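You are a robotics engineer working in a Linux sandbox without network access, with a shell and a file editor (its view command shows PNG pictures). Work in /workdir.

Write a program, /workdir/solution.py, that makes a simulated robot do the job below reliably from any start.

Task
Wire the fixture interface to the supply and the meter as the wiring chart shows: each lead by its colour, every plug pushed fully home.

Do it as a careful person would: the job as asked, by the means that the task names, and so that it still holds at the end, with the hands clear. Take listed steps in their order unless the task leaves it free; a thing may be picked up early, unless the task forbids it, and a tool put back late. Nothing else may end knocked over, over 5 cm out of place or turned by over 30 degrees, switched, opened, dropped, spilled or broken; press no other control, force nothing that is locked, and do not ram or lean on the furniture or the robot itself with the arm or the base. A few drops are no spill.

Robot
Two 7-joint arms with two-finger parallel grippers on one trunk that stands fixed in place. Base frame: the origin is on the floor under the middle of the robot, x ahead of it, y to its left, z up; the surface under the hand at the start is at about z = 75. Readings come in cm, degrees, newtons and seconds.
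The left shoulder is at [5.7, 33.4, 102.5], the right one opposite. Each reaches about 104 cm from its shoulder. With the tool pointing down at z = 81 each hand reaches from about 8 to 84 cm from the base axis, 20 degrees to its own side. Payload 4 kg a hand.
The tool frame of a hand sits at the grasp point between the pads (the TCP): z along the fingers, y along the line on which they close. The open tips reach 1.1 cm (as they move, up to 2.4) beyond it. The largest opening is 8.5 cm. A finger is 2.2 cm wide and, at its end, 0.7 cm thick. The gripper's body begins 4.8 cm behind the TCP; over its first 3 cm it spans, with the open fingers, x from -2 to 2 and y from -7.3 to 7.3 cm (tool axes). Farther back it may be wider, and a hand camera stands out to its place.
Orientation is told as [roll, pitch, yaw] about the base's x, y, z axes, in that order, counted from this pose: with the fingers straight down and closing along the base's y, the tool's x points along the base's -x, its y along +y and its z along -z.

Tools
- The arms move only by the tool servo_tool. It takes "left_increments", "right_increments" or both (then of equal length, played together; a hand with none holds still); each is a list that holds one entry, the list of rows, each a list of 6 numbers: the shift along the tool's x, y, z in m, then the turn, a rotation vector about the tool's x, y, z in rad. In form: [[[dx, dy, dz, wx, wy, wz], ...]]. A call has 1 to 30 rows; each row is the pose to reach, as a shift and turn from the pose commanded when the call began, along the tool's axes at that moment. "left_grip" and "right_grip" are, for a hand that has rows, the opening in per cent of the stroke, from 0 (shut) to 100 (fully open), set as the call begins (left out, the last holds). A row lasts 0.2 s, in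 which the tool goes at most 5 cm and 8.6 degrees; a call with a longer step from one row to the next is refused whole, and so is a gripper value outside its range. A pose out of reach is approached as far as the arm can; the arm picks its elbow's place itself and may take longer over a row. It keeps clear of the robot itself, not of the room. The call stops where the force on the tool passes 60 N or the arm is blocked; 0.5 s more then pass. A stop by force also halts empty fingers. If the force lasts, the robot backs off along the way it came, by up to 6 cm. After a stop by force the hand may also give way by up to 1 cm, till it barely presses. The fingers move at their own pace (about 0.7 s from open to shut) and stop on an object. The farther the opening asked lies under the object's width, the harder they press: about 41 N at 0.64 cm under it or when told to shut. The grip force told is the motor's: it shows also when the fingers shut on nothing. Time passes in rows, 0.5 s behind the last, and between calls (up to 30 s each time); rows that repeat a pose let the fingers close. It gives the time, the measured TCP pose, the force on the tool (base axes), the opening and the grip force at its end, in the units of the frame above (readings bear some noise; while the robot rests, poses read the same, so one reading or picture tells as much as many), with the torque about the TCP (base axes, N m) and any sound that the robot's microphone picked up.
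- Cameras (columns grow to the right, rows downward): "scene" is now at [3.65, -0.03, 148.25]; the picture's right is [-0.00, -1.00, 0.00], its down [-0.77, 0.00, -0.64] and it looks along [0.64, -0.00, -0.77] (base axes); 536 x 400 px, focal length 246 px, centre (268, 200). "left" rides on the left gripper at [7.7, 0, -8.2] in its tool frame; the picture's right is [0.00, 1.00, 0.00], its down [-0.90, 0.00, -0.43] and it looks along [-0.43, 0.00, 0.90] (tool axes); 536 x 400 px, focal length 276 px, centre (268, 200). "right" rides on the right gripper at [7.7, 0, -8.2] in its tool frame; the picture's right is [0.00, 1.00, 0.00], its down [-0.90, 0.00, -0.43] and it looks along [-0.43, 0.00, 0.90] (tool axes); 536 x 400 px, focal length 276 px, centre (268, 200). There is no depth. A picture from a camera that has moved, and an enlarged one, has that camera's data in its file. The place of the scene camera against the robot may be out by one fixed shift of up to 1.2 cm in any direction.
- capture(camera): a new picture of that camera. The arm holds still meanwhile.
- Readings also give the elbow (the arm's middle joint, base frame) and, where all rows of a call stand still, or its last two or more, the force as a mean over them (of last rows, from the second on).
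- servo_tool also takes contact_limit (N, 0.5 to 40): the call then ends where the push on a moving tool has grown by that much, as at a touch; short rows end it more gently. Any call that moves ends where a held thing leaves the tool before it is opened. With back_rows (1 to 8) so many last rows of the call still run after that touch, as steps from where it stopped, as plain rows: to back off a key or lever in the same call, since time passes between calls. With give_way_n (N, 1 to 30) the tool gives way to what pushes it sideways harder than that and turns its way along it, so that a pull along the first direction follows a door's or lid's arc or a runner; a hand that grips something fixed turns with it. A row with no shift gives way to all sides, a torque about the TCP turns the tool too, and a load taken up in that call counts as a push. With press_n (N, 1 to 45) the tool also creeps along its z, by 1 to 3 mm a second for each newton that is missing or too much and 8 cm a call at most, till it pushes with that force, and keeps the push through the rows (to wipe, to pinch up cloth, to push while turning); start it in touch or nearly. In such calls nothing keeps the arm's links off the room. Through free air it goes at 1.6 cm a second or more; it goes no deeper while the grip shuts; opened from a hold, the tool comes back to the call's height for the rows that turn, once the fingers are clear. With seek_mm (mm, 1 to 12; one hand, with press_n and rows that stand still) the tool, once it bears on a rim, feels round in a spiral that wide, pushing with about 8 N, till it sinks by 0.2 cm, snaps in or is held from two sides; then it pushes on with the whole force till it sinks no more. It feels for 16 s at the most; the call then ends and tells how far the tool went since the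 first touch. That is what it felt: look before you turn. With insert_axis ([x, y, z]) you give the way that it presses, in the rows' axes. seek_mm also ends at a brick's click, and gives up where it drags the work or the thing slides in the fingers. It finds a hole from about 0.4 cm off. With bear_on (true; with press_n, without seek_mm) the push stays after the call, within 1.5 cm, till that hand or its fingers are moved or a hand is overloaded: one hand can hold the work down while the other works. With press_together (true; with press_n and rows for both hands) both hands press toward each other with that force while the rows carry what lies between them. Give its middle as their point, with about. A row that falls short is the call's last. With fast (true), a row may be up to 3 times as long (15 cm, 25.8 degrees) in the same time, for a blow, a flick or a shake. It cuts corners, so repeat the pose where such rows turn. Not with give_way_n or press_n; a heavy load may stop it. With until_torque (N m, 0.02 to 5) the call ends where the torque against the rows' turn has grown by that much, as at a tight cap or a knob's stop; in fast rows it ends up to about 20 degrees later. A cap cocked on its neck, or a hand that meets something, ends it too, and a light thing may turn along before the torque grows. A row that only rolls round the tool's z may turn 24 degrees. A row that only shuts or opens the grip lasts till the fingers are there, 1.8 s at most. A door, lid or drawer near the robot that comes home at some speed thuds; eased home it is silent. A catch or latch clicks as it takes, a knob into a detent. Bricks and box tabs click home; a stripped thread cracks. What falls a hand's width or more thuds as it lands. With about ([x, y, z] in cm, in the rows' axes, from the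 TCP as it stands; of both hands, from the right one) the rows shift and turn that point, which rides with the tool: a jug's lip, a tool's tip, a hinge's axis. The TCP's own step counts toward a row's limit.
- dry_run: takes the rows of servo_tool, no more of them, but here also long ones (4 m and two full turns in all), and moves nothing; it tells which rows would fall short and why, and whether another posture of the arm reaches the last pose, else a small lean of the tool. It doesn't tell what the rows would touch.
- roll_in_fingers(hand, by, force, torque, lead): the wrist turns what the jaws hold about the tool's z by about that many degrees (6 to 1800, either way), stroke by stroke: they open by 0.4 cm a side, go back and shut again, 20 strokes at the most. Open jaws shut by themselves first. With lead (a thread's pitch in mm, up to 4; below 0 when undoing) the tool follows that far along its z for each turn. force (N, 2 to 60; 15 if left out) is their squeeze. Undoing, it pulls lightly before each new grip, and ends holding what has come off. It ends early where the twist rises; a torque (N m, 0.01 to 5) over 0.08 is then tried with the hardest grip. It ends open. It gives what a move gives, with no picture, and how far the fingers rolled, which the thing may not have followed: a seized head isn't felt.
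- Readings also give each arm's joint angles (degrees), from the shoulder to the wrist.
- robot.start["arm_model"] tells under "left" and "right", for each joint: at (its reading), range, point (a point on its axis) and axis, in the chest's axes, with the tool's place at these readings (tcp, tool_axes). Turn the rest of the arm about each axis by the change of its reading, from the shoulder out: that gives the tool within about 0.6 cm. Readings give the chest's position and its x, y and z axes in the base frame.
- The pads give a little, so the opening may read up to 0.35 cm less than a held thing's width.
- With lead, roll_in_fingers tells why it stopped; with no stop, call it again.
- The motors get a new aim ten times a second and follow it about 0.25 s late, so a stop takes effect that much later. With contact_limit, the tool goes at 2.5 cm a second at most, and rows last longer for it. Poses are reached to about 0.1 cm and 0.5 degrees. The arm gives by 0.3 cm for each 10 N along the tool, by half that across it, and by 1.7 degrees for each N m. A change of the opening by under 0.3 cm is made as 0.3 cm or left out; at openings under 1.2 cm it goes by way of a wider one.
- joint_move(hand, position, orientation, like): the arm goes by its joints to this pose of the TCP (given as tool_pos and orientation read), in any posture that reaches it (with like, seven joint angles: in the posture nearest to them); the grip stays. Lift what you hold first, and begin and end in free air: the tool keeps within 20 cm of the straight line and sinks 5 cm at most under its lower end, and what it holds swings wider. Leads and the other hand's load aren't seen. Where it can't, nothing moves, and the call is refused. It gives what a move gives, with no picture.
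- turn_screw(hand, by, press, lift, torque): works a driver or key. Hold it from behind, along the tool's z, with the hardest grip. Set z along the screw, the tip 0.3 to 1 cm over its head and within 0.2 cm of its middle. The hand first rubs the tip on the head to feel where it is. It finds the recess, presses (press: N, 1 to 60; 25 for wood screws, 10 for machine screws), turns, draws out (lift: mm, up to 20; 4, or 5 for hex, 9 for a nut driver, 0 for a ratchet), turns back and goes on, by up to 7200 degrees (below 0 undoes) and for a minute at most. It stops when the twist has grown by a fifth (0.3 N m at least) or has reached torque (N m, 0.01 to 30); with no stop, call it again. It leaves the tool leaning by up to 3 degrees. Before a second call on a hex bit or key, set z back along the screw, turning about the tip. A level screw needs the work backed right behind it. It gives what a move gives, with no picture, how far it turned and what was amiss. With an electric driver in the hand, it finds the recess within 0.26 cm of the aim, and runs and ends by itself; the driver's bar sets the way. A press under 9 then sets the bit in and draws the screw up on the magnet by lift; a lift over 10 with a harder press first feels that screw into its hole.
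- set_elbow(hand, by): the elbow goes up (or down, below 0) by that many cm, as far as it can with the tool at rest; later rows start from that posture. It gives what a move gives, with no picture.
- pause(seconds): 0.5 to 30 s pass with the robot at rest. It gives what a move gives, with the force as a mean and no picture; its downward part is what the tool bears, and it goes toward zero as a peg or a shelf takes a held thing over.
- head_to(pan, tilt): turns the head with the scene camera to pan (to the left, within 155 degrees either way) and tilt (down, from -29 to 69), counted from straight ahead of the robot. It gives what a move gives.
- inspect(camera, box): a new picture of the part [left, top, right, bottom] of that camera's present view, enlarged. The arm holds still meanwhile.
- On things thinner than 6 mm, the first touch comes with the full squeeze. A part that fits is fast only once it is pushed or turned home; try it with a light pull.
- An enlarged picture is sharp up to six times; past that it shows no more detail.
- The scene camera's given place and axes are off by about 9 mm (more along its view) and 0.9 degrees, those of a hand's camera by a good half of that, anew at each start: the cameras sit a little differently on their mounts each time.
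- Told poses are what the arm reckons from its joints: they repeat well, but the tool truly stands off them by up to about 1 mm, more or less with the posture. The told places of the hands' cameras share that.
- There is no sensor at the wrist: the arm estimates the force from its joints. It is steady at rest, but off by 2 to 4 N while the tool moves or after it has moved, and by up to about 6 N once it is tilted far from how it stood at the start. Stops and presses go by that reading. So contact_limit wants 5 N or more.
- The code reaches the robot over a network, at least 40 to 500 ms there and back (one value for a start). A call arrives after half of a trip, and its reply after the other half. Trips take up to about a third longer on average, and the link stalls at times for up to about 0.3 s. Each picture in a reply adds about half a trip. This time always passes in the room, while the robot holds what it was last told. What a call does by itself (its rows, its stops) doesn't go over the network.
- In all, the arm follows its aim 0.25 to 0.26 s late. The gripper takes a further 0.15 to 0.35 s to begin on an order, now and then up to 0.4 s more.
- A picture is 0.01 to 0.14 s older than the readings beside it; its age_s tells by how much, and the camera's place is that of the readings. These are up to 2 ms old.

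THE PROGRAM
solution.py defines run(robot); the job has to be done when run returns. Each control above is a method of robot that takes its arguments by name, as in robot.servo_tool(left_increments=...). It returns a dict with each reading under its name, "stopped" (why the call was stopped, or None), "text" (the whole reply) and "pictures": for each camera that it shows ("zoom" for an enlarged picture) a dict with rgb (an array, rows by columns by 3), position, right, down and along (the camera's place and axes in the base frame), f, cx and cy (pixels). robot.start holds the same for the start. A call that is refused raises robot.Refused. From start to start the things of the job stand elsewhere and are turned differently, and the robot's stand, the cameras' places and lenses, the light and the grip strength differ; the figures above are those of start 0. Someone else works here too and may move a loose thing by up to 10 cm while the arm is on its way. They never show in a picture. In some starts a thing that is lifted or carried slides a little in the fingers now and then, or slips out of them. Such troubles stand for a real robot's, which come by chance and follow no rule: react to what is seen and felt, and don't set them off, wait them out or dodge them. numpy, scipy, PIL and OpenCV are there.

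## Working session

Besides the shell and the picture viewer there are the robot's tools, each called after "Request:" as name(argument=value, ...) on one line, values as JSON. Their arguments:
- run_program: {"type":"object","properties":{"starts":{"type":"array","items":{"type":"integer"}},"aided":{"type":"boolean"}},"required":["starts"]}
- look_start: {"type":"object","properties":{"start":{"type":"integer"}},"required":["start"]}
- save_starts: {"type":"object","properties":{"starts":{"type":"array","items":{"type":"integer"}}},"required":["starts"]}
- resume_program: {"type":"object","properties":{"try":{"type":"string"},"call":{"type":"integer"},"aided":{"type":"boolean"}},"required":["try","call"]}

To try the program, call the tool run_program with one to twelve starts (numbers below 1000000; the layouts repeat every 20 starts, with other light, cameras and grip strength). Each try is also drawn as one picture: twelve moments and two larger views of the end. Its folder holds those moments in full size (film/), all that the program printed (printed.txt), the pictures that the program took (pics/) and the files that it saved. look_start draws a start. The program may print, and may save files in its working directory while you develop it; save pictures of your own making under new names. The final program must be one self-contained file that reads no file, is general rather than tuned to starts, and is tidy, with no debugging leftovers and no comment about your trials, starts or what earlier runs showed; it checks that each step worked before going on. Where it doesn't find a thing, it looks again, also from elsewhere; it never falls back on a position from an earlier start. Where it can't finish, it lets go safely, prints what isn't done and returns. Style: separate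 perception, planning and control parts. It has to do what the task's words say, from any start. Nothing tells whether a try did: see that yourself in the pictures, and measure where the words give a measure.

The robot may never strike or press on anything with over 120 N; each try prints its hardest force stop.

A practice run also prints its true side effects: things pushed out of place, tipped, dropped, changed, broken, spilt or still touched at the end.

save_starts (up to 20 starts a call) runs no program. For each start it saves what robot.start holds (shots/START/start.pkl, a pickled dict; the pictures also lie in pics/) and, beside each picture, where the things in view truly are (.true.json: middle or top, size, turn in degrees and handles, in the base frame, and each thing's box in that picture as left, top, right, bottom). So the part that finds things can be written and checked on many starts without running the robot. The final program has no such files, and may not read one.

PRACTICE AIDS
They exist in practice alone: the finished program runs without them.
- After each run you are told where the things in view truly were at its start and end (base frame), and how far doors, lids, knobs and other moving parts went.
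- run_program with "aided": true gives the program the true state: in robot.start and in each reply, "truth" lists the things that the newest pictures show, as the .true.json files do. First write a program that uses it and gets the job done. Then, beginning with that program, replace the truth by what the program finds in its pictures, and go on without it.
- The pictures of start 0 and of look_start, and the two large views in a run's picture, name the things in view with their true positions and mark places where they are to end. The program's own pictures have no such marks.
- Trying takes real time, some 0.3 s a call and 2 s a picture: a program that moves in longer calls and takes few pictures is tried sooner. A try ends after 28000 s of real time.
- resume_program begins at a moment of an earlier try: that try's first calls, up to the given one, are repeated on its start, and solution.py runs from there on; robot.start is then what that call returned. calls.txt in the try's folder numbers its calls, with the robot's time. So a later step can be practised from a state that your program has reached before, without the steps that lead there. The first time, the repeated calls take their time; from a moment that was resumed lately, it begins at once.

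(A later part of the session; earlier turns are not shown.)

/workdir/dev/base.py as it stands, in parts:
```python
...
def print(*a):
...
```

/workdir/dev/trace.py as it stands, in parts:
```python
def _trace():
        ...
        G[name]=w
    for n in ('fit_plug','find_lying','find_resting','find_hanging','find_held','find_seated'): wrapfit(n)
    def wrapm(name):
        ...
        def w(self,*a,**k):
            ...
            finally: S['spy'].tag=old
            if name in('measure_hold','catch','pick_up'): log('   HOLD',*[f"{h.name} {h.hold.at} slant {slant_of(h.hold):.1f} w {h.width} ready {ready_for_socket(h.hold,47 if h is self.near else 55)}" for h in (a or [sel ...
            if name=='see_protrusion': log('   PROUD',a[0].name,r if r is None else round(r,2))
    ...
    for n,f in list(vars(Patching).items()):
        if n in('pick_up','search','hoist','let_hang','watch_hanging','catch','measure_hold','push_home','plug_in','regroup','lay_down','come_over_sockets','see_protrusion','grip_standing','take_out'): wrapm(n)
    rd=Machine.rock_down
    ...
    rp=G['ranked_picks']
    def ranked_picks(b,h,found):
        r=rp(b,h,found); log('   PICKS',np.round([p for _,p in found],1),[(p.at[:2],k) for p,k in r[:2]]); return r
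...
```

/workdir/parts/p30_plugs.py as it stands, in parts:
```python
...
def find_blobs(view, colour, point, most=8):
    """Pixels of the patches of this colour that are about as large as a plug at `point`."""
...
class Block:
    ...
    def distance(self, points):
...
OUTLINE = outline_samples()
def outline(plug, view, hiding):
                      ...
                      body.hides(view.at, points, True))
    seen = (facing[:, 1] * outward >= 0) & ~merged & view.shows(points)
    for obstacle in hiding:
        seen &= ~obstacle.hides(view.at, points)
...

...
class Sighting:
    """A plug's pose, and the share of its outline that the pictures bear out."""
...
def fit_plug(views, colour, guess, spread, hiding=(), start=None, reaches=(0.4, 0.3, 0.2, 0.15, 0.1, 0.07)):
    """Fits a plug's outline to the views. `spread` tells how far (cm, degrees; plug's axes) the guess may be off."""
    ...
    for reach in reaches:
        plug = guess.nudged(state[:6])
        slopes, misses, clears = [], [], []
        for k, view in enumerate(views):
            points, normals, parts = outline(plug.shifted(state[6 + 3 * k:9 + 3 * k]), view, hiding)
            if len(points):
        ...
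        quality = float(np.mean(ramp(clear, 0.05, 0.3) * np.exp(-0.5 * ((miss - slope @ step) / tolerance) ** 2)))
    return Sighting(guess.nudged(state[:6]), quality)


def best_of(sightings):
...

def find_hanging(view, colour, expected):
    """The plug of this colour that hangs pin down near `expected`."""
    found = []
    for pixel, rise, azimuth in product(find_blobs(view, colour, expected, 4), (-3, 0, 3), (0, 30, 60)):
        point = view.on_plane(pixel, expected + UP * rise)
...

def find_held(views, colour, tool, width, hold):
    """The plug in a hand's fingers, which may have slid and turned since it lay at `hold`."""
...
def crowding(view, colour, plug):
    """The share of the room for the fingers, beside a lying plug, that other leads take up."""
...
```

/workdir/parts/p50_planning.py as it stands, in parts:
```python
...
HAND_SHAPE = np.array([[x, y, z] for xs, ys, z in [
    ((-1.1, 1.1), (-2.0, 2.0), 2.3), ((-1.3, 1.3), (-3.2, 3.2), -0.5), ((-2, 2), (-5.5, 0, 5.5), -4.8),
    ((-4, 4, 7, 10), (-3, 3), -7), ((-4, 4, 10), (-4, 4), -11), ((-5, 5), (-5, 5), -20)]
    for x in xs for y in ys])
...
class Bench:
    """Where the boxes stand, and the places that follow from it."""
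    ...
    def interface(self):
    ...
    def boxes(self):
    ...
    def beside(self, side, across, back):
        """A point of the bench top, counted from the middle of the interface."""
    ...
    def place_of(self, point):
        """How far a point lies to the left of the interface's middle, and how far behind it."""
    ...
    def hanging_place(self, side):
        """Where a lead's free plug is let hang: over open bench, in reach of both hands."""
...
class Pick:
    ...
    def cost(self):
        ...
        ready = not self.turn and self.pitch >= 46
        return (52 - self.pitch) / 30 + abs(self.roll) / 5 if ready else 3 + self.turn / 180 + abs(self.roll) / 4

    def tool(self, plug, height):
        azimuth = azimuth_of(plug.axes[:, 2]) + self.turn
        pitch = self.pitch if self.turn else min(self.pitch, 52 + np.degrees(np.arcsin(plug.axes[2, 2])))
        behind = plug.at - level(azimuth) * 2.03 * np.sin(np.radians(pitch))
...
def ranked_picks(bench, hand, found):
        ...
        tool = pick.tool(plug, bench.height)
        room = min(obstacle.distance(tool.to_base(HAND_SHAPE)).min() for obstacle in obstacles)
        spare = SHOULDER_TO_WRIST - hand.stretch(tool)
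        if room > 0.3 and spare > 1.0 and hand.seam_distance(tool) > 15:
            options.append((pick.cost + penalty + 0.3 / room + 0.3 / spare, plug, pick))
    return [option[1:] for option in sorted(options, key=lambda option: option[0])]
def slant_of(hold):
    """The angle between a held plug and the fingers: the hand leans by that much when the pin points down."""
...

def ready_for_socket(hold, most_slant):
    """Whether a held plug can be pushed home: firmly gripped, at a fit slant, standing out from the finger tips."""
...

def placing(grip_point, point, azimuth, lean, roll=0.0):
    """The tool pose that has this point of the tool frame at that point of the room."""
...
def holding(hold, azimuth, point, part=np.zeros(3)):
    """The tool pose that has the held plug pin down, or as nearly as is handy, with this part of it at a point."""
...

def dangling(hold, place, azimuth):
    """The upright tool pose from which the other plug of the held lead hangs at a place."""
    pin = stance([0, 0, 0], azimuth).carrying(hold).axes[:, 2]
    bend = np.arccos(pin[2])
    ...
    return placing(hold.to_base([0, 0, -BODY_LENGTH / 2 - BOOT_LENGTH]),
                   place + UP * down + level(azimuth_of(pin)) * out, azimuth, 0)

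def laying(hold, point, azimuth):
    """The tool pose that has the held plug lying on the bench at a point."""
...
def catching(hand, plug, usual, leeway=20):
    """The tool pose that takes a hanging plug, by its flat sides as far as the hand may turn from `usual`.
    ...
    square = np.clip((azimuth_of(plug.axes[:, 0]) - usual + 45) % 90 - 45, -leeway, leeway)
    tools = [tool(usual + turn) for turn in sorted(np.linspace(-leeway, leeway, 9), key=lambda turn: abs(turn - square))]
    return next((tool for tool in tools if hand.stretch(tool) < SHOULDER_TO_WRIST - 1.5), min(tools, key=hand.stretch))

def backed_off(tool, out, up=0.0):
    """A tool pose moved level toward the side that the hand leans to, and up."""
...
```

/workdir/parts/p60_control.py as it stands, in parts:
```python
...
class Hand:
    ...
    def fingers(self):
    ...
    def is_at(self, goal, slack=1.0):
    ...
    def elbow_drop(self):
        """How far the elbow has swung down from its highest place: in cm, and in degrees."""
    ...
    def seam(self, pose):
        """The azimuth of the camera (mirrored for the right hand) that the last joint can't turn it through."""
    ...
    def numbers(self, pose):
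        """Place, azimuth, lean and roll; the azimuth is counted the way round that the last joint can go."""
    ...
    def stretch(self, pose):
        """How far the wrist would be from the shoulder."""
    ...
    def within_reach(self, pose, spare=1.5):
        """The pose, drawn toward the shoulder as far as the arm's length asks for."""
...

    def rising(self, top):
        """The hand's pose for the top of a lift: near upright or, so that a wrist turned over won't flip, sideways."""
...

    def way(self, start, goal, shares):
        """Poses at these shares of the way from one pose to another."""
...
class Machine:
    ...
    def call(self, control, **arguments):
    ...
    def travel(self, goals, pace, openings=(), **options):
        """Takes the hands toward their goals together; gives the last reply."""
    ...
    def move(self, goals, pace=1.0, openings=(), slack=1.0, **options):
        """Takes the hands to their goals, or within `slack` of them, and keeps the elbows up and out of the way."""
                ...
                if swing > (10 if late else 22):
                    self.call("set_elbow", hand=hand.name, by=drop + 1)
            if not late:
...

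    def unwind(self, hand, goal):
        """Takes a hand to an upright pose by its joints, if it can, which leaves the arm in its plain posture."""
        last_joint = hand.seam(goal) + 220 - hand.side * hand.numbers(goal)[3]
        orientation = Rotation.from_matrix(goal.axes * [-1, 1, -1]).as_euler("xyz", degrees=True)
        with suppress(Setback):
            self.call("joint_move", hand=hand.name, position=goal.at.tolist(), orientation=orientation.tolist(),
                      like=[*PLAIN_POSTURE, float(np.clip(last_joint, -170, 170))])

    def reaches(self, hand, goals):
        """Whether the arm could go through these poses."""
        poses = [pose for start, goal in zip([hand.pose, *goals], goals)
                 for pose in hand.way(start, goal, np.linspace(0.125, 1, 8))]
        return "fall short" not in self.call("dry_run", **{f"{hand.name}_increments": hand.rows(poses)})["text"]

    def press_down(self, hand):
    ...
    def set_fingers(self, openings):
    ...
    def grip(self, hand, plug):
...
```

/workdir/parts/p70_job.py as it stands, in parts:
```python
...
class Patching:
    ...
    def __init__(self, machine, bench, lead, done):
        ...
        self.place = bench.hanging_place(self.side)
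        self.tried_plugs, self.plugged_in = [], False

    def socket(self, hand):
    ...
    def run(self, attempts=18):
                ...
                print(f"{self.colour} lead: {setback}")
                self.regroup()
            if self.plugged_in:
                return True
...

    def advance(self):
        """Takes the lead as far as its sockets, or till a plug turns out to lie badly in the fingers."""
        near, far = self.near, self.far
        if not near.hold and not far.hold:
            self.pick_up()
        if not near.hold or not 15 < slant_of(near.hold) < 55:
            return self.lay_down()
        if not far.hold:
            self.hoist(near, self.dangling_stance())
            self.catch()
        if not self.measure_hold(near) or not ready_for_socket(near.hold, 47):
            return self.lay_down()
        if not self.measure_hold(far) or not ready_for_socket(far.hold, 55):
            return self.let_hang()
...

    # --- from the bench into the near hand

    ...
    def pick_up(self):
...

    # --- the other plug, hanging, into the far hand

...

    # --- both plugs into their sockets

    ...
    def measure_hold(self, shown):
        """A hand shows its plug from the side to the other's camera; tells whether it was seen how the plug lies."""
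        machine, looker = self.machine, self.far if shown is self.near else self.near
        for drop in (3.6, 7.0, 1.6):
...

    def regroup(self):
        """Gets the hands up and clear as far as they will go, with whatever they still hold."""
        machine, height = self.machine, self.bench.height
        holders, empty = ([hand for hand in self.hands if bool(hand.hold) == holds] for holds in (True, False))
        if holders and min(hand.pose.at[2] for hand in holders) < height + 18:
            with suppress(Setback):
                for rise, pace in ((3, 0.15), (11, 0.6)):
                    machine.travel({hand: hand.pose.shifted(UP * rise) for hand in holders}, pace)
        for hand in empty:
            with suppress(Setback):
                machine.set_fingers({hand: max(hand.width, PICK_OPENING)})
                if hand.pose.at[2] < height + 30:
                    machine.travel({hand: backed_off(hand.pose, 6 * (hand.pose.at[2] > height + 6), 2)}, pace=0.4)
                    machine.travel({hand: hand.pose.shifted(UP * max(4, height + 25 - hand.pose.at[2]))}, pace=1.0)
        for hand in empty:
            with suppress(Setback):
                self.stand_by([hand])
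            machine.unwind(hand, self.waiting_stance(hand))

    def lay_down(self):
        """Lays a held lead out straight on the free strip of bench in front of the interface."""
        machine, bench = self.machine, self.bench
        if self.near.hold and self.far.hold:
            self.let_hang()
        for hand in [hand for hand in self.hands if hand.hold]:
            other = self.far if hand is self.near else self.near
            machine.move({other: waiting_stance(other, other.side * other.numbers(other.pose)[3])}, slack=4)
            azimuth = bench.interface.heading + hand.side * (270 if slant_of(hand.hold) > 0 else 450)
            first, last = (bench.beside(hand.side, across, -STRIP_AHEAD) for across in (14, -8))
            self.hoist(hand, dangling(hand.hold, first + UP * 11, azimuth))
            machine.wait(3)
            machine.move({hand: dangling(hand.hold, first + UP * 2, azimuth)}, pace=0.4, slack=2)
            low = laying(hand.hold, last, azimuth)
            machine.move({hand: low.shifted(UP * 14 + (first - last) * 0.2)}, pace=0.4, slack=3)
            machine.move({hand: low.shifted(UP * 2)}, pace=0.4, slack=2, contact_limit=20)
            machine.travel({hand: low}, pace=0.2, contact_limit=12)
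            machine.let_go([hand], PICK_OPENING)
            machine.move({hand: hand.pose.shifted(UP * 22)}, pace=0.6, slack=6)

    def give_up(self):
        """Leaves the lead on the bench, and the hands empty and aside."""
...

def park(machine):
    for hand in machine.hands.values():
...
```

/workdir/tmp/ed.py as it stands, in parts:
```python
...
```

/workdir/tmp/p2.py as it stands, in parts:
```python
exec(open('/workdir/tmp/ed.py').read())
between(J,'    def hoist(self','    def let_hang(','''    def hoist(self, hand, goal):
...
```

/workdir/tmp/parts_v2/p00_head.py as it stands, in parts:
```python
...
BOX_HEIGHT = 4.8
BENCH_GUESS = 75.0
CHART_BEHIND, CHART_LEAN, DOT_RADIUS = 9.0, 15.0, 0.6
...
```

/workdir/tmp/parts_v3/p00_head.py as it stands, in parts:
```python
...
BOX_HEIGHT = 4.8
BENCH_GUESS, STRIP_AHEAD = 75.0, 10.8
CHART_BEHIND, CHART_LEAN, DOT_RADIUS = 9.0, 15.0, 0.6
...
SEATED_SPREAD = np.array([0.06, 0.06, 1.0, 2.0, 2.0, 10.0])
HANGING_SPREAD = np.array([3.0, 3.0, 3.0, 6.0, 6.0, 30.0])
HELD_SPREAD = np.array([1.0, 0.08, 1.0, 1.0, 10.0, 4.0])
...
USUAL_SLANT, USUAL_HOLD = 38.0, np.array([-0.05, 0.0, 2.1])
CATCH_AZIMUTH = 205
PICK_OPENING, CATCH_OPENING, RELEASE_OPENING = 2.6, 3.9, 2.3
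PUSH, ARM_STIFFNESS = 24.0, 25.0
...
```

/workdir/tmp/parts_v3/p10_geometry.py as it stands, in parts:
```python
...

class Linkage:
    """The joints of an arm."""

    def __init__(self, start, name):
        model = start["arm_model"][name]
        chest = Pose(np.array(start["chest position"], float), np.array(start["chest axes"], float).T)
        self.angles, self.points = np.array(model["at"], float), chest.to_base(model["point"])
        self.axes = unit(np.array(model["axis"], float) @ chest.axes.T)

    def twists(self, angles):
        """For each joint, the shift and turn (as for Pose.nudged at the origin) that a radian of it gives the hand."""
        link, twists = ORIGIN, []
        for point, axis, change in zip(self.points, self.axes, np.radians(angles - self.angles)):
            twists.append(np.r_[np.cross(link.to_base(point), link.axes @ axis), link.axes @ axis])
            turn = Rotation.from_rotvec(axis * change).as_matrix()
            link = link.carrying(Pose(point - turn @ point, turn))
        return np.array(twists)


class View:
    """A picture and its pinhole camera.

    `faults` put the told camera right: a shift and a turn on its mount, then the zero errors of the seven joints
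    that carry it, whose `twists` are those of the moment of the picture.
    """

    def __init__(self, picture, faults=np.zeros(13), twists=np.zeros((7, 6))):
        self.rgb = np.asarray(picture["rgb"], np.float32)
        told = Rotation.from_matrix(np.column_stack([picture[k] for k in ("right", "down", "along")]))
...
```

```bash
cd /workdir && python - <<'EOF'
import pickle,numpy as np
s=pickle.load(open('/workdir/shots/0/start.pkl','rb'))
m=s['arm_model']['left']; print(m.keys()); print(m['tcp'],m['tool_axes'],m['at'])
EOF
cat > tmp/p3.py <<'EOF'
exec(open('/workdir/tmp/ed.py').read())
# --- kinematics
between(G,'class Linkage:','class View:','''class Linkage:
    """The joints of an arm."""

    def __init__(self, start, name):
        model = start["arm_model"][name]
        chest = Pose(np.array(start["chest position"], float), np.array(start["chest axes"], float).T)
        self.angles, self.points = np.array(model["at"], float), chest.to_base(model["point"])
        self.axes = unit(np.array(model["axis"], float) @ chest.axes.T)
        self.tool = chest.carrying(Pose(np.array(model["tcp"], float), np.array(model["tool_axes"], float).T))

    def links(self, angles):
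        """How each link, from the chest to the hand, is carried away from where the model has it."""
        links = [ORIGIN]
        for point, axis, change in zip(self.points, self.axes, np.radians(angles - self.angles)):
            turn = Rotation.from_rotvec(axis * change).as_matrix()
            links.append(links[-1].carrying(Pose(point - turn @ point, turn)))
        return links

    def tool_at(self, angles):
        return self.links(angles)[-1].carrying(self.tool)

    def twists(self, angles):
        """For each joint, the shift and turn (as for Pose.nudged at the origin) that a radian of it gives the hand."""
        return np.array([np.r_[np.cross(link.to_base(point), link.axes @ axis), link.axes @ axis]
                         for link, point, axis in zip(self.links(angles), self.points, self.axes)])


''')
between(CT,'    def rising(self','    def way(self','')
sub(CT,'by=drop + 1)','by=min(drop + 1, 40))')
between(CT,'    def unwind(self','    def reaches(self','''    def unwind(self, hand, goal):
        """Takes a hand to an upright pose by its joints, if it can, which leaves the arm in its plain posture.

        A flipped wrist has to swing far out on its way, so it is led there in steps.
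        """
        plain = np.r_[PLAIN_POSTURE, np.clip(hand.seam(goal) + 220 - hand.side * hand.numbers(goal)[3], -170, 170)]
        steps = np.linspace(hand.angles, plain, 6 if hand.flipped else 2)[1:-1]
        for pose, angles in [(hand.linkage.tool_at(angles), angles) for angles in steps] + [(goal, plain)]:
            orientation = Rotation.from_matrix(pose.axes * [-1, 1, -1]).as_euler("xyz", degrees=True)
            with suppress(Setback):
                self.call("joint_move", hand=hand.name, position=pose.at.tolist(), orientation=orientation.tolist(),
                          like=angles.tolist())

''')
# --- outline: what lies outside the picture bears nothing out
sub(P,'''    seen = (facing[:, 1] * outward >= 0) & ~merged & view.shows(points)
''','''    seen = (facing[:, 1] * outward >= 0) & ~merged & view.shows(points)
''')
sub(P,'''    return Sighting(guess.nudged(state[:6]), quality)
''','''    plug = guess.nudged(state[:6])
    shown = max(view.shows(plug.to_base(OUTLINE[0])).mean() for view in views)
    return Sighting(plug, quality * float(ramp(shown, 0.5, 0.9)))
''')
sub(P,'''    for pixel, rise, azimuth in product(find_blobs(view, colour, expected, 4), (-3, 0, 3), (0, 30, 60)):''',
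'''    for pixel, rise, azimuth in product(find_blobs(view, colour, expected, 5), (0, 2.5), (0, 30, 60)):''')
sub(H,'HANGING_SPREAD = np.array([3.0, 3.0, 3.0,','HANGING_SPREAD = np.array([3.0, 3.0, 1.5,')
sub(H,'BENCH_GUESS, STRIP_AHEAD = 75.0, 10.8','BENCH_GUESS = 75.0')
sub(H,'CATCH_AZIMUTH = 205\n','')
# --- planning
sub(PL,'min(self.pitch, 52 + np.degrees(np.arcsin(plug.axes[2, 2])))','min(self.pitch, 60 + np.degrees(np.arcsin(plug.axes[2, 2])))')
sub(PL,'''        return (52 - self.pitch) / 30 + abs(self.roll) / 5 if ready else 3 + self.turn / 180 + abs(self.roll) / 4
''','''        return abs(self.roll) / 5 + ((52 - self.pitch) / 30 if ready else 3 + self.turn / 180 * (1 + self.pitch / 30))
''')
sub(PL,'''        room = min(obstacle.distance(tool.to_base(HAND_SHAPE)).min() for obstacle in obstacles)
        spare = SHOULDER_TO_WRIST - hand.stretch(tool)
''','''        room, spare = room_for(tool, obstacles), SHOULDER_TO_WRIST - hand.stretch(tool)
''')
sub(PL,'0.3 / room + 0.3 / spare, plug, pick))','0.3 / room + 0.3 / spare + ramp(spare, 25, 45), plug, pick))')
sub(PL,'''def ranked_picks(''','''def room_for(tool, obstacles, shape=HAND_SHAPE):
    return min(obstacle.distance(tool.to_base(shape)).min() for obstacle in obstacles)


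def ranked_picks(''')
between(PL,'def ready_for_socket(','def placing(','''def ready_for_socket(bench, hold, socket, azimuth):
    """Whether a held plug can be pushed home: firmly gripped, at a fit slant, and with the hand clear of the boxes."""
    slant = np.radians(slant_of(hold))
    along, across = hold.at @ hold.axes[:, 2], hold.at @ [-np.cos(slant), 0, np.sin(slant)]
    finger_tips = PAD_TIP * np.cos(slant) + PAD_HALF_WIDTH * np.sin(slant) - 0.2
    home = holding(hold, azimuth, socket - UP * PIN_LENGTH, TIP)
    return 25 < slant_of(hold) < 55 and 0.4 < across < 2.35 and finger_tips + 0.15 < along + BODY_LENGTH / 2 < 3.9 \\
        and room_for(home, bench.boxes(), HAND_SHAPE[HAND_SHAPE[:, 2] < -4]) > 0.02


''')
sub(PL,'''def dangling(hold, place, azimuth):
    """The upright tool pose from which the other plug of the held lead hangs at a place."""
    pin = stance([0, 0, 0], azimuth).carrying(hold).axes[:, 2]''','''def dangling(hold, place, azimuth, lean=0.0):
    """The tool pose from which the other plug of the held lead hangs at a place."""
    pin = stance([0, 0, 0], azimuth, lean).carrying(hold).axes[:, 2]''')
sub(PL,'* out, azimuth, 0)','* out, azimuth, lean)')
sub(PL,'''    tools = [tool(usual + turn) for turn in sorted(np.linspace(-leeway, leeway, 9), key=lambda turn: abs(turn - square))]
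''','''    turns = sorted(np.linspace(-leeway, leeway, 9), key=lambda turn: abs(turn - square))
    tools = [tool(usual + turn) for turn in turns]
''')
# --- the job
sub(J,'''        self.tried_plugs, self.plugged_in = [], False
''','''        self.tried_plugs, self.setbacks, self.plugged_in = [], 0, False

    def other(self, hand):
        return self.far if hand is self.near else self.near

    def holders(self):
        return [hand for hand in self.hands if hand.hold]
''')
sub(J,'''                self.regroup()
            if self.plugged_in:''','''                self.setbacks += 1
                self.regroup()
            if self.plugged_in:''')
between(J,'    def advance(self):','    # --- from the bench into','''    def advance(self):
        """Takes the lead as far as its sockets, or till a plug is let go because it lies badly in the fingers."""
        if not self.holders():
            self.pick_up()
        if len(self.holders()) == 1:
            self.catch(self.other(*self.holders()))
        for hand in (self.near, self.far):
            if not (15 < slant_of(hand.hold) < 65 and self.measure_hold(hand)
                    and ready_for_socket(self.bench, hand.hold, self.socket(hand), self.azimuth(hand))):
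                return self.let_hang(hand)
        return self.plug_in()

''')
between(J,'    # --- the other plug, hanging','    # --- both plugs into','''    # --- a hanging plug into the free hand

    def catch_azimuth(self, hand):
        return self.side * (450 if hand is self.near else 205)

    def dangling_stance(self, hand):
        """Where a hand holds the lead up for the other; the far one has to lean to reach there."""
        azimuth, lean = (410, 0) if hand is self.near else (220, 22)
        return hand.within_reach(dangling(hand.hold, self.place, self.side * azimuth, lean))

    def hoist(self, hand, goal):
        """Lifts the lead till its other plug is clear of everything, and only then carries it."""
        if not hand.is_at(goal):
            azimuth, lean, _ = stance_angles(hand.pose)
            across, back = self.bench.place_of(hand.pose.at)
            top = np.r_[hand.pose.at[:2], self.place[2] + HANGING_LENGTH - 3 + 6 * (abs(across) < 18 and back > -6)]
            self.machine.move({hand: hand.within_reach(stance(top, azimuth, max(lean, -15)))}, pace=0.6, slack=4)
            if hand.flipped:
                self.machine.unwind(hand, waiting_stance(hand, 360))
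            self.machine.move({hand: goal}, pace=0.7, slack=2)

    def let_hang(self, hand):
        """A hand lets go of its plug near where it will hang from the other."""
        machine, holder = self.machine, self.other(hand)
        machine.move(self.meeting(-4 if hand is self.near else 4), pace=0.7, slack=2.5)
        machine.move({hand: backed_off(placing(hand.hold.at, self.place, self.catch_azimuth(hand), 45), 3, 4)},
                     pace=0.6, slack=3)
        machine.move({holder: self.dangling_stance(holder)}, pace=0.6, slack=2)
        machine.let_go([hand], CATCH_OPENING)
        machine.move({hand: backed_off(hand.pose, 7)}, pace=0.4, slack=4)

    def watch_hanging(self, hand):
        """Looks down at the hanging plug till it is at rest; gives the last view and the plug's pose."""
        machine, away = self.machine, self.side * (-1 if hand is self.near else 1)
        for turn, lean in np.roll([(15, 25), (0, 10), (25, 35)], -self.setbacks, axis=0):
            tool = machine.viewing(hand, self.place, self.catch_azimuth(hand) + away * turn, lean, 28)
            if hand.pose.gap(tool)[0] > 25:
                machine.move({hand: backed_off(tool, 8, 3)}, openings={hand: CATCH_OPENING}, slack=6)
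            machine.move({hand: tool}, openings={hand: CATCH_OPENING}, slack=10)
            places, misses = [], 0
            while misses < 4 and len(places) < 24:
                machine.wait(0.5 + 0.25 * (len(places) % 2))
                view = machine.look(hand.name, self.place, 8)
                seen = find_hanging(view, self.colour, self.place)
                if seen.quality < SURE:
                    misses += 1
                    continue
                places.append(seen.pose.at)
                if len(places) >= 3 and np.ptp(view.project(places[-3:]), axis=0).max() \\
                        * view.pixel_size(seen.pose.at) < 0.15:
                    return view, seen.pose
        raise Setback("the other plug isn't seen to hang at rest")

    def catch(self, hand):
        """The other hand holds the lead up, and this one takes the plug that hangs from it."""
        machine, holder, azimuth = self.machine, self.other(hand), self.catch_azimuth(hand)
        self.hoist(holder, self.dangling_stance(holder))
        above, plug = self.watch_hanging(hand)
        machine.move({hand: backed_off(catching(hand, plug, azimuth), 7)}, slack=2)
        views = [above, machine.look(hand.name, plug.at, 5)]
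        upright = Pose(plug.at, axes_from(-UP, plug.axes[:, 0]))
        seen = best_of(fit_plug(views, self.colour, upright.shifted(unit(plug.at - above.at) * farther),
                                HANGING_SPREAD, hand.fingers()) for farther in np.linspace(-2.4, 2.4, 7))
        if seen.quality < SURE:
            raise Setback("the hanging plug isn't where it was seen")
        machine.move({hand: catching(hand, seen.pose, azimuth)}, pace=0.4)
        machine.grip(hand, seen.pose)
        machine.move({hand: hand.pose.shifted(UP * 5)}, pace=0.4, slack=3)

''')
sub(J,'machine, looker = self.machine, self.far if shown is self.near else self.near','machine, looker = self.machine, self.other(shown)')
between(J,'    def regroup(self):','def park(','''    def regroup(self):
        """Gets the hands up and clear as far as they will go, with whatever they still hold."""
        machine, height, holders = self.machine, self.bench.height, self.holders()
        empty = [hand for hand in self.hands if hand not in holders]
        if holders and min(hand.pose.at[2] for hand in holders) < height + 18:
            with suppress(Setback):
                for rise, pace in ((3, 0.15), (11, 0.6)):
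                    machine.travel({hand: hand.pose.shifted(UP * rise) for hand in holders}, pace)
        for hand in empty:
            with suppress(Setback):
                machine.set_fingers({hand: max(hand.width, PICK_OPENING)})
                if hand.pose.at[2] < height + 30:
                    machine.travel({hand: backed_off(hand.pose, 6 * (hand.pose.at[2] > height + 6), 2)}, pace=0.4)
                    machine.travel({hand: hand.pose.shifted(UP * max(4, height + 25 - hand.pose.at[2]))}, pace=1.0)
        for hand in empty:
            with suppress(Setback):
                self.stand_by([hand])
            machine.unwind(hand, self.waiting_stance(hand))
        for hand in holders if empty else ():
            if hand.flipped or hand.elbow_drop()[1] > 45:
                with suppress(Setback):
                    machine.travel({hand: hand.pose.shifted(UP * max(0, height + 36 - hand.pose.at[2]))}, pace=0.6)
                machine.unwind(hand, waiting_stance(hand, 360))

    def free_spot(self):
        """Where beside the boxes a plug can be laid, pin inward, so that it is easy to take."""
        bench = self.bench
        view = self.machine.look("scene", bench.beside(self.side, 27, 4), 18)
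        spots = [Pose(bench.beside(self.side, across, back), axes_from(-self.side * bench.interface.left, UP))
                 .shifted(UP * BODY_WIDTH / 2) for across in (23, 26) for back in np.arange(-5, 16, 1.5)]
        picks = ranked_picks(bench, self.near, [(spot, 25 * crowding(view, self.colour, spot)) for spot in spots])
        return picks[0][0] if picks else spots[4]

    def lay_down(self):
        """The near hand takes the lead, if it is held at all, and lays it out on the bench."""
        machine, hand = self.machine, self.near
        if self.far.hold:
            if not hand.hold:
                self.catch(hand)
            self.let_hang(self.far)
        if not hand.hold:
            return
        self.stand_by([self.far])
        self.hoist(hand, self.dangling_stance(hand))
        spot = self.free_spot()
        azimuth, outward = azimuth_of(spot.axes[:, 2] * slant_of(hand.hold)), -spot.axes[:, 2]
        first, low = spot.at + outward * 16, laying(hand.hold, spot.at - UP * BODY_WIDTH / 2, azimuth)
        machine.move({hand: dangling(hand.hold, first + UP * 10, azimuth)}, pace=0.7, slack=2)
        machine.wait(3)
        machine.move({hand: dangling(hand.hold, first + UP * 1.5, azimuth)}, pace=0.4, slack=2)
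        machine.move({hand: low.shifted(UP * 14 + outward * 2)}, pace=0.4, slack=3)
        machine.move({hand: low.shifted(UP * 2)}, pace=0.4, slack=2, contact_limit=20)
        machine.travel({hand: low}, pace=0.2, contact_limit=12)
        machine.let_go([hand], PICK_OPENING)
        machine.move({hand: hand.pose.shifted(UP * 22)}, pace=0.6, slack=6)

    def give_up(self):
        """Leaves the lead on the bench, and the hands empty and aside."""
        for _ in range(3):
            with suppress(Setback):
                self.lay_down()
            self.regroup()
        for hand in self.holders():
            with suppress(Setback):
                low = placing(USUAL_HOLD, self.place - UP * 6, self.catch_azimuth(hand), 40)
                self.machine.travel({hand: low}, pace=0.4, contact_limit=12)
            with suppress(Setback):
                self.machine.let_go([hand], PICK_OPENING)
            self.regroup()


''')
sub('/workdir/dev/trace.py',"{ready_for_socket(h.hold,47 if h is self.near else 55)}","{ready_for_socket(self.bench,h.hold,self.socket(h),self.azimuth(h))}")
sub('/workdir/dev/trace.py',"'grip_standing','take_out'): wrapm(n)","'grip_standing','free_spot','give_up'): wrapm(n)")
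EOF
python tmp/p3.py && grep -n "pin_up\|CATCH_AZIMUTH\|STRIP" parts/*.py; cat > tmp/t12.py <<'EOF'
exec(open('/workdir/tmp/lib.py').read())
run='runs/032_start32'; rows,F,links=calib(run)
for f in sorted(glob.glob(run+'/*_left.pkl'))[::25]:
    d=load(f); print(np.round(links['left'].tool_at(np.array(d['read']['left_joint angles'])).gap(tool_of(d['read'],'left')),2),end=' ')
print()
b=Bench(rows)
for k in (3,2,0):
  for at in ([-.47,0,2.43],[-.05,0,2.1]):
    print(k,at,[s for s in range(20,60) if ready_for_socket(b,Pose(np.array(at),axes_from([np.sin(np.radians(s)),0,np.cos(np.radians(s))],[1,0,0])),rows['supply'].sockets()[k],rows['supply'].heading+90)][::-1][:1])
import collections
R=collections.defaultdict(list)
for run in sorted(glob.glob('runs/032_start3[3457]')+glob.glob('runs/032_start2[13]')):
    rows,F,links=calib(run); b=Bench(rows)
    for c in sorted(glob.glob(run+'/*_catch*.pkl')):
        col=c.split('_')[-3]; w=[f for f in sorted(glob.glob(run+'/*_watch*.pkl')) if f<c][-1]
        place=b.hanging_place(1 if c.endswith('right.pkl') else -1)
        s=find_hanging(view_of(load(w),F,links),col,place); R[col].append([s.quality,*(s.pose.at-place)])
for c,v in R.items(): print(c,len(v),np.min(v,0),np.max(v,0))
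EOF
python tmp/t12.py
```

```text
dict_keys(['at', 'range', 'point', 'axis', 'slides', 'tcp', 'tool_axes'])
[46.67, 27.87, 7.7] [[-1.0, 0.0006, -0.0028], [0.0006, 1.0, 0.0008], [0.0028, 0.0008, -1.0]] [-34.8, 24.13, -64.93, 79.69, 21.85, 89.47, 151.81]
[0.1 0.1] [0.04 0.1 ] [0.1  0.07] 
3 [-0.47, 0, 2.43] [54]
3 [-0.05, 0, 2.1] [54]
2 [-0.47, 0, 2.43] [54]
2 [-0.05, 0, 2.1] [54]
0 [-0.47, 0, 2.43] [54]
0 [-0.05, 0, 2.1] [54]
black 6 [ 0.94 -0.52 -0.46 -0.77] [ 0.99  0.87  0.89 -0.17]
orange 6 [ 0.94 -0.5  -0.66 -0.32] [0.98 0.77 0.62 0.14]
red 6 [ 0.93 -0.62 -0.39 -0.42] [0.98 0.59 0.85 0.03]
yellow 6 [ 0.97 -0.33 -0.3  -0.5 ] [ 0.99  0.8   0.73 -0.15]
blue 6 [ 0.98 -0.55 -0.72 -0.62] [ 1.    0.73  0.3  -0.48]
green 7 [ 0.95 -0.55 -1.07 -1.54] [1.   2.07 0.71 0.55]
white 26 [ 0.32 -1.4  -6.88 -0.99] [0.98 2.8  0.97 3.2 ]
purple 6 [ 0.92 -1.33 -1.9  -1.  ] [1.   0.57 0.24 0.23]
```

```bash
cd /workdir && python - <<'EOF'
exec(open('/workdir/tmp/ed.py').read())
sub(PL,"((-4, 4, 7, 10), (-3, 3), -7)","((-4, 4, 6, 7, 8, 9, 10), (-3, 3), -7)")
EOF
cat > tmp/t12.py <<'EOF'
exec(open('/workdir/tmp/lib.py').read())
ims=[]
for run in sorted(glob.glob('runs/032_start3[347]')):
    rows,F,links=calib(run); b=Bench(rows)
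    for c in sorted(glob.glob(run+'/*white_catch*.pkl')):
        w=[f for f in sorted(glob.glob(run+'/*_watch*.pkl')) if f<c][-1]
        place=b.hanging_place(-1); v=view_of(load(w),F,links)
        s=find_hanging(v,'white',place)
        if s.quality<.85 or np.linalg.norm(s.pose.at-place)>2: print(w,'%.2f'%s.quality,s.pose.at-place); ims.append(draw(v,s.pose,centre=place,half=9,size=270,text='q%.2f'%s.quality))
sheet(ims[:8],4)
print([s for s in range(20,60) if ready_for_socket(b,Pose(np.array([-.47,0,2.4]),axes_from([np.sin(np.radians(s)),0,np.cos(np.radians(s))],[1,0,0])),rows['supply'].sockets()[3],rows['supply'].heading+90)][-1])
EOF
python tmp/t12.py
```

```text
runs/032_start33/362_white_watchhanging_left.pkl 0.82 [-0.61 -0.33 -0.26]
runs/032_start34/374_white_watchhanging_left.pkl 0.72 [-0.57 -0.37 -0.24]
runs/032_start34/392_white_watchhanging_left.pkl 0.71 [-0.54 -0.37 -0.25]
runs/032_start34/431_white_watchhanging_left.pkl 0.79 [-0.54 -0.4  -0.27]
runs/032_start34/475_white_watchhanging_left.pkl 0.98 [2.49 0.95 0.71]
runs/032_start34/527_white_watchhanging_left.pkl 0.59 [0.42 0.52 0.69]
runs/032_start34/551_white_watchhanging_left.pkl 0.55 [0.33 0.6  0.73]
runs/032_start34/568_white_watchhanging_left.pkl 0.57 [0.42 0.51 0.69]
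runs/032_start34/585_white_watchhanging_left.pkl 0.57 [ 2.12 -0.74 -0.99]
runs/032_start34/657_white_watchhanging_left.pkl 0.36 [-0.53 -3.71  1.66]
runs/032_start34/675_white_watchhanging_left.pkl 0.32 [ 2.25 -6.88 -0.46]
runs/032_start34/693_white_watchhanging_left.pkl 0.49 [-0.94 -3.09  2.09]
runs/032_start34/731_white_watchhanging_left.pkl 0.32 [-1.4  -2.57  2.48]
runs/032_start34/806_white_watchhanging_left.pkl 0.51 [ 1.25 -4.19  3.  ]
runs/032_start34/823_white_watchhanging_left.pkl 0.38 [ 2.8  -5.9   2.47]
runs/032_start34/840_white_watchhanging_left.pkl 0.55 [ 1.12 -4.03  3.08]
runs/032_start34/860_white_watchhanging_left.pkl 0.54 [ 1.01 -3.93  3.2 ]
54
```

View /workdir/tmp/a.png

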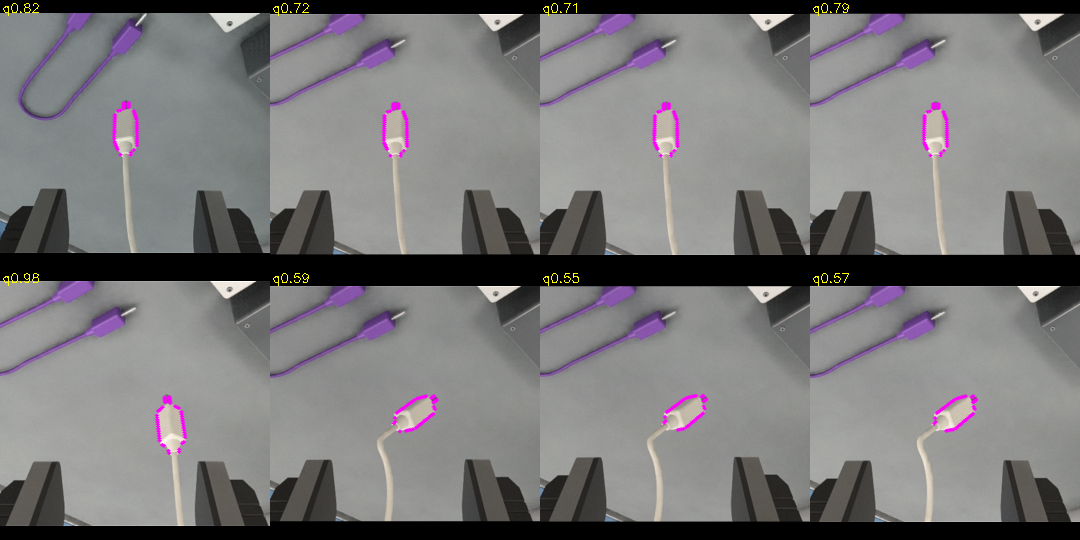

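```bash
cd /workdir && cat > tmp/p4.py <<'EOF'
exec(open('/workdir/tmp/ed.py').read())
between(P,'def find_hanging(','def find_held(','''def fit_hanging(views, colour, points, hiding=()):
    """A plug that hangs at one of these points: plumb or, if that fits better, askew on a kinked cord."""
    def fit(point, aside, azimuth):
        return fit_plug(views, colour, Pose(point, axes_from(aside - UP, level(azimuth))), HANGING_SPREAD, hiding)

    plumb = best_of(fit(point, 0, azimuth) for point, azimuth in product(points, (0, 30, 60)))
    if plumb.quality > 0.85:
        return plumb
    askew = best_of(fit(point, 0.6 * level(toward), toward + turn)
                    for point, toward, turn in product(points, range(0, 360, 45), (0, 45)))
    return askew if askew.quality > plumb.quality + 0.1 else plumb


def find_hanging(view, colour, expected):
    """The plug of this colour that hangs near `expected`."""
    points = [view.on_plane(pixel, expected + UP * rise)
              for pixel, rise in product(find_blobs(view, colour, expected, 5), (0, 2.5))]
    return fit_hanging([view], colour, [point for point in points if np.linalg.norm(point - expected) < 10])


''')
between(J,'        views = [above, machine.look(hand.name, plug.at, 5)]','        if seen.quality < SURE:\n            raise Setback("the hanging','''        seen = fit_hanging([above, machine.look(hand.name, plug.at, 5)], self.colour,
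                           plug.at + np.outer(np.linspace(-2.4, 2.4, 7), unit(plug.at - above.at)), hand.fingers())
''')
sub(J,'''        """Where a hand holds the lead up for the other; the far one has to lean to reach there."""
        azimuth, lean = (410, 0) if hand is self.near else (220, 22)
''','''        """Where a hand holds the lead up: the near one turned another way each time, the far one leaning to reach."""
        azimuth, lean = ((410, 340, 470)[self.far_catches % 3], 0) if hand is self.near else (220, 22)
''')
sub(J,'self.tried_plugs, self.setbacks, self.plugged_in = [], 0, False','self.tried_plugs, self.setbacks, self.far_catches, self.plugged_in = [], 0, 0, False')
sub(J,'''        machine.grip(hand, seen.pose)
        machine.move({hand: hand.pose.shifted(UP * 5)}''','''        self.far_catches += hand is self.far
        machine.grip(hand, seen.pose)
        machine.move({hand: hand.pose.shifted(UP * 5)}''')
sub('/workdir/dev/trace.py',"'find_hanging','find_held'","'find_hanging','fit_hanging','find_held'")
EOF
python tmp/p4.py; cat > tmp/t12.py <<'EOF'
exec(open('/workdir/tmp/lib.py').read())
ims=[]; run='runs/032_start34'
rows,F,links=calib(run); b=Bench(rows)
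for c in sorted(glob.glob(run+'/*white_catch*.pkl'))[3:]:
    w=[f for f in sorted(glob.glob(run+'/*_watch*.pkl')) if f<c][-1]
    place=b.hanging_place(-1); v=view_of(load(w),F,links); t=time.time()
    s=find_hanging(v,'white',place); print(w[17:20],'%.2f'%s.quality,s.pose.at-place,'tilt %.0f'%angle_between(s.pose.axes[:,2],-UP),'%.1fs'%(time.time()-t)); ims.append(draw(v,s.pose,centre=place,half=8,size=210,text='q%.2f'%s.quality))
sheet(ims[3:13],5)
EOF
python tmp/t12.py; grep -n -m3 "black lay_down" -B8 runs/032_start24/log.txt | cut -c1-90 | head -12
```

```text
431 0.79 [-0.54 -0.4  -0.27] tilt 2 0.2s
475 0.98 [2.49 0.95 0.71] tilt 3 0.0s
527 0.74 [ 1.72 -0.33 -0.5 ] tilt 40 0.3s
551 0.72 [ 1.95 -0.36 -0.73] tilt 40 0.2s
568 0.72 [ 1.56 -0.19 -0.3 ] tilt 40 0.2s
585 0.73 [ 1.92 -0.28 -0.71] tilt 40 0.2s
657 0.54 [ 2.6  -7.07 -0.29] tilt 38 0.2s
675 0.53 [ 2.77 -6.82 -0.31] tilt 52 0.2s
693 0.64 [ 2.98 -7.15 -0.55] tilt 53 0.2s
731 0.60 [ 2.73 -6.78 -0.3 ] tilt 53 0.2s
806 0.51 [ 1.25 -4.19  3.  ] tilt 10 0.1s
823 0.64 [ 4.27 -7.1   1.64] tilt 57 0.1s
840 0.55 [ 1.12 -4.03  3.08] tilt 11 0.1s
860 0.54 [ 1.01 -3.93  3.2 ] tilt 11 0.1s
95-74 servo t 121.4 r85  R [50.17,23.17,91.7] [0.4,-40.8,34.9] F[0.2,2.3,-1.5] w1.33/30 J[
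96-   HOLD right [-0.13  0.    2.09] slant 37.9 w 1.33 ready True
97->> black measure_hold left
98-75 servo t 124.8 r89  L [55.5,29.38,96.92] [0.0,-38.1,-89.8] F[0.3,-0.5,1.3] w1.27/30 J
99-76 PIC 076_black_measurehold_right
100-77 PIC 077_black_measurehold_left
101-   FIT find_held black q0.88 [55.56 27.56 95.35] tilt 13.9 az 89  cpu 0.5
102-   HOLD left [-0.5   0.01  2.28] slant 52.0 w 1.27 ready False
103:>> black lay_down
```

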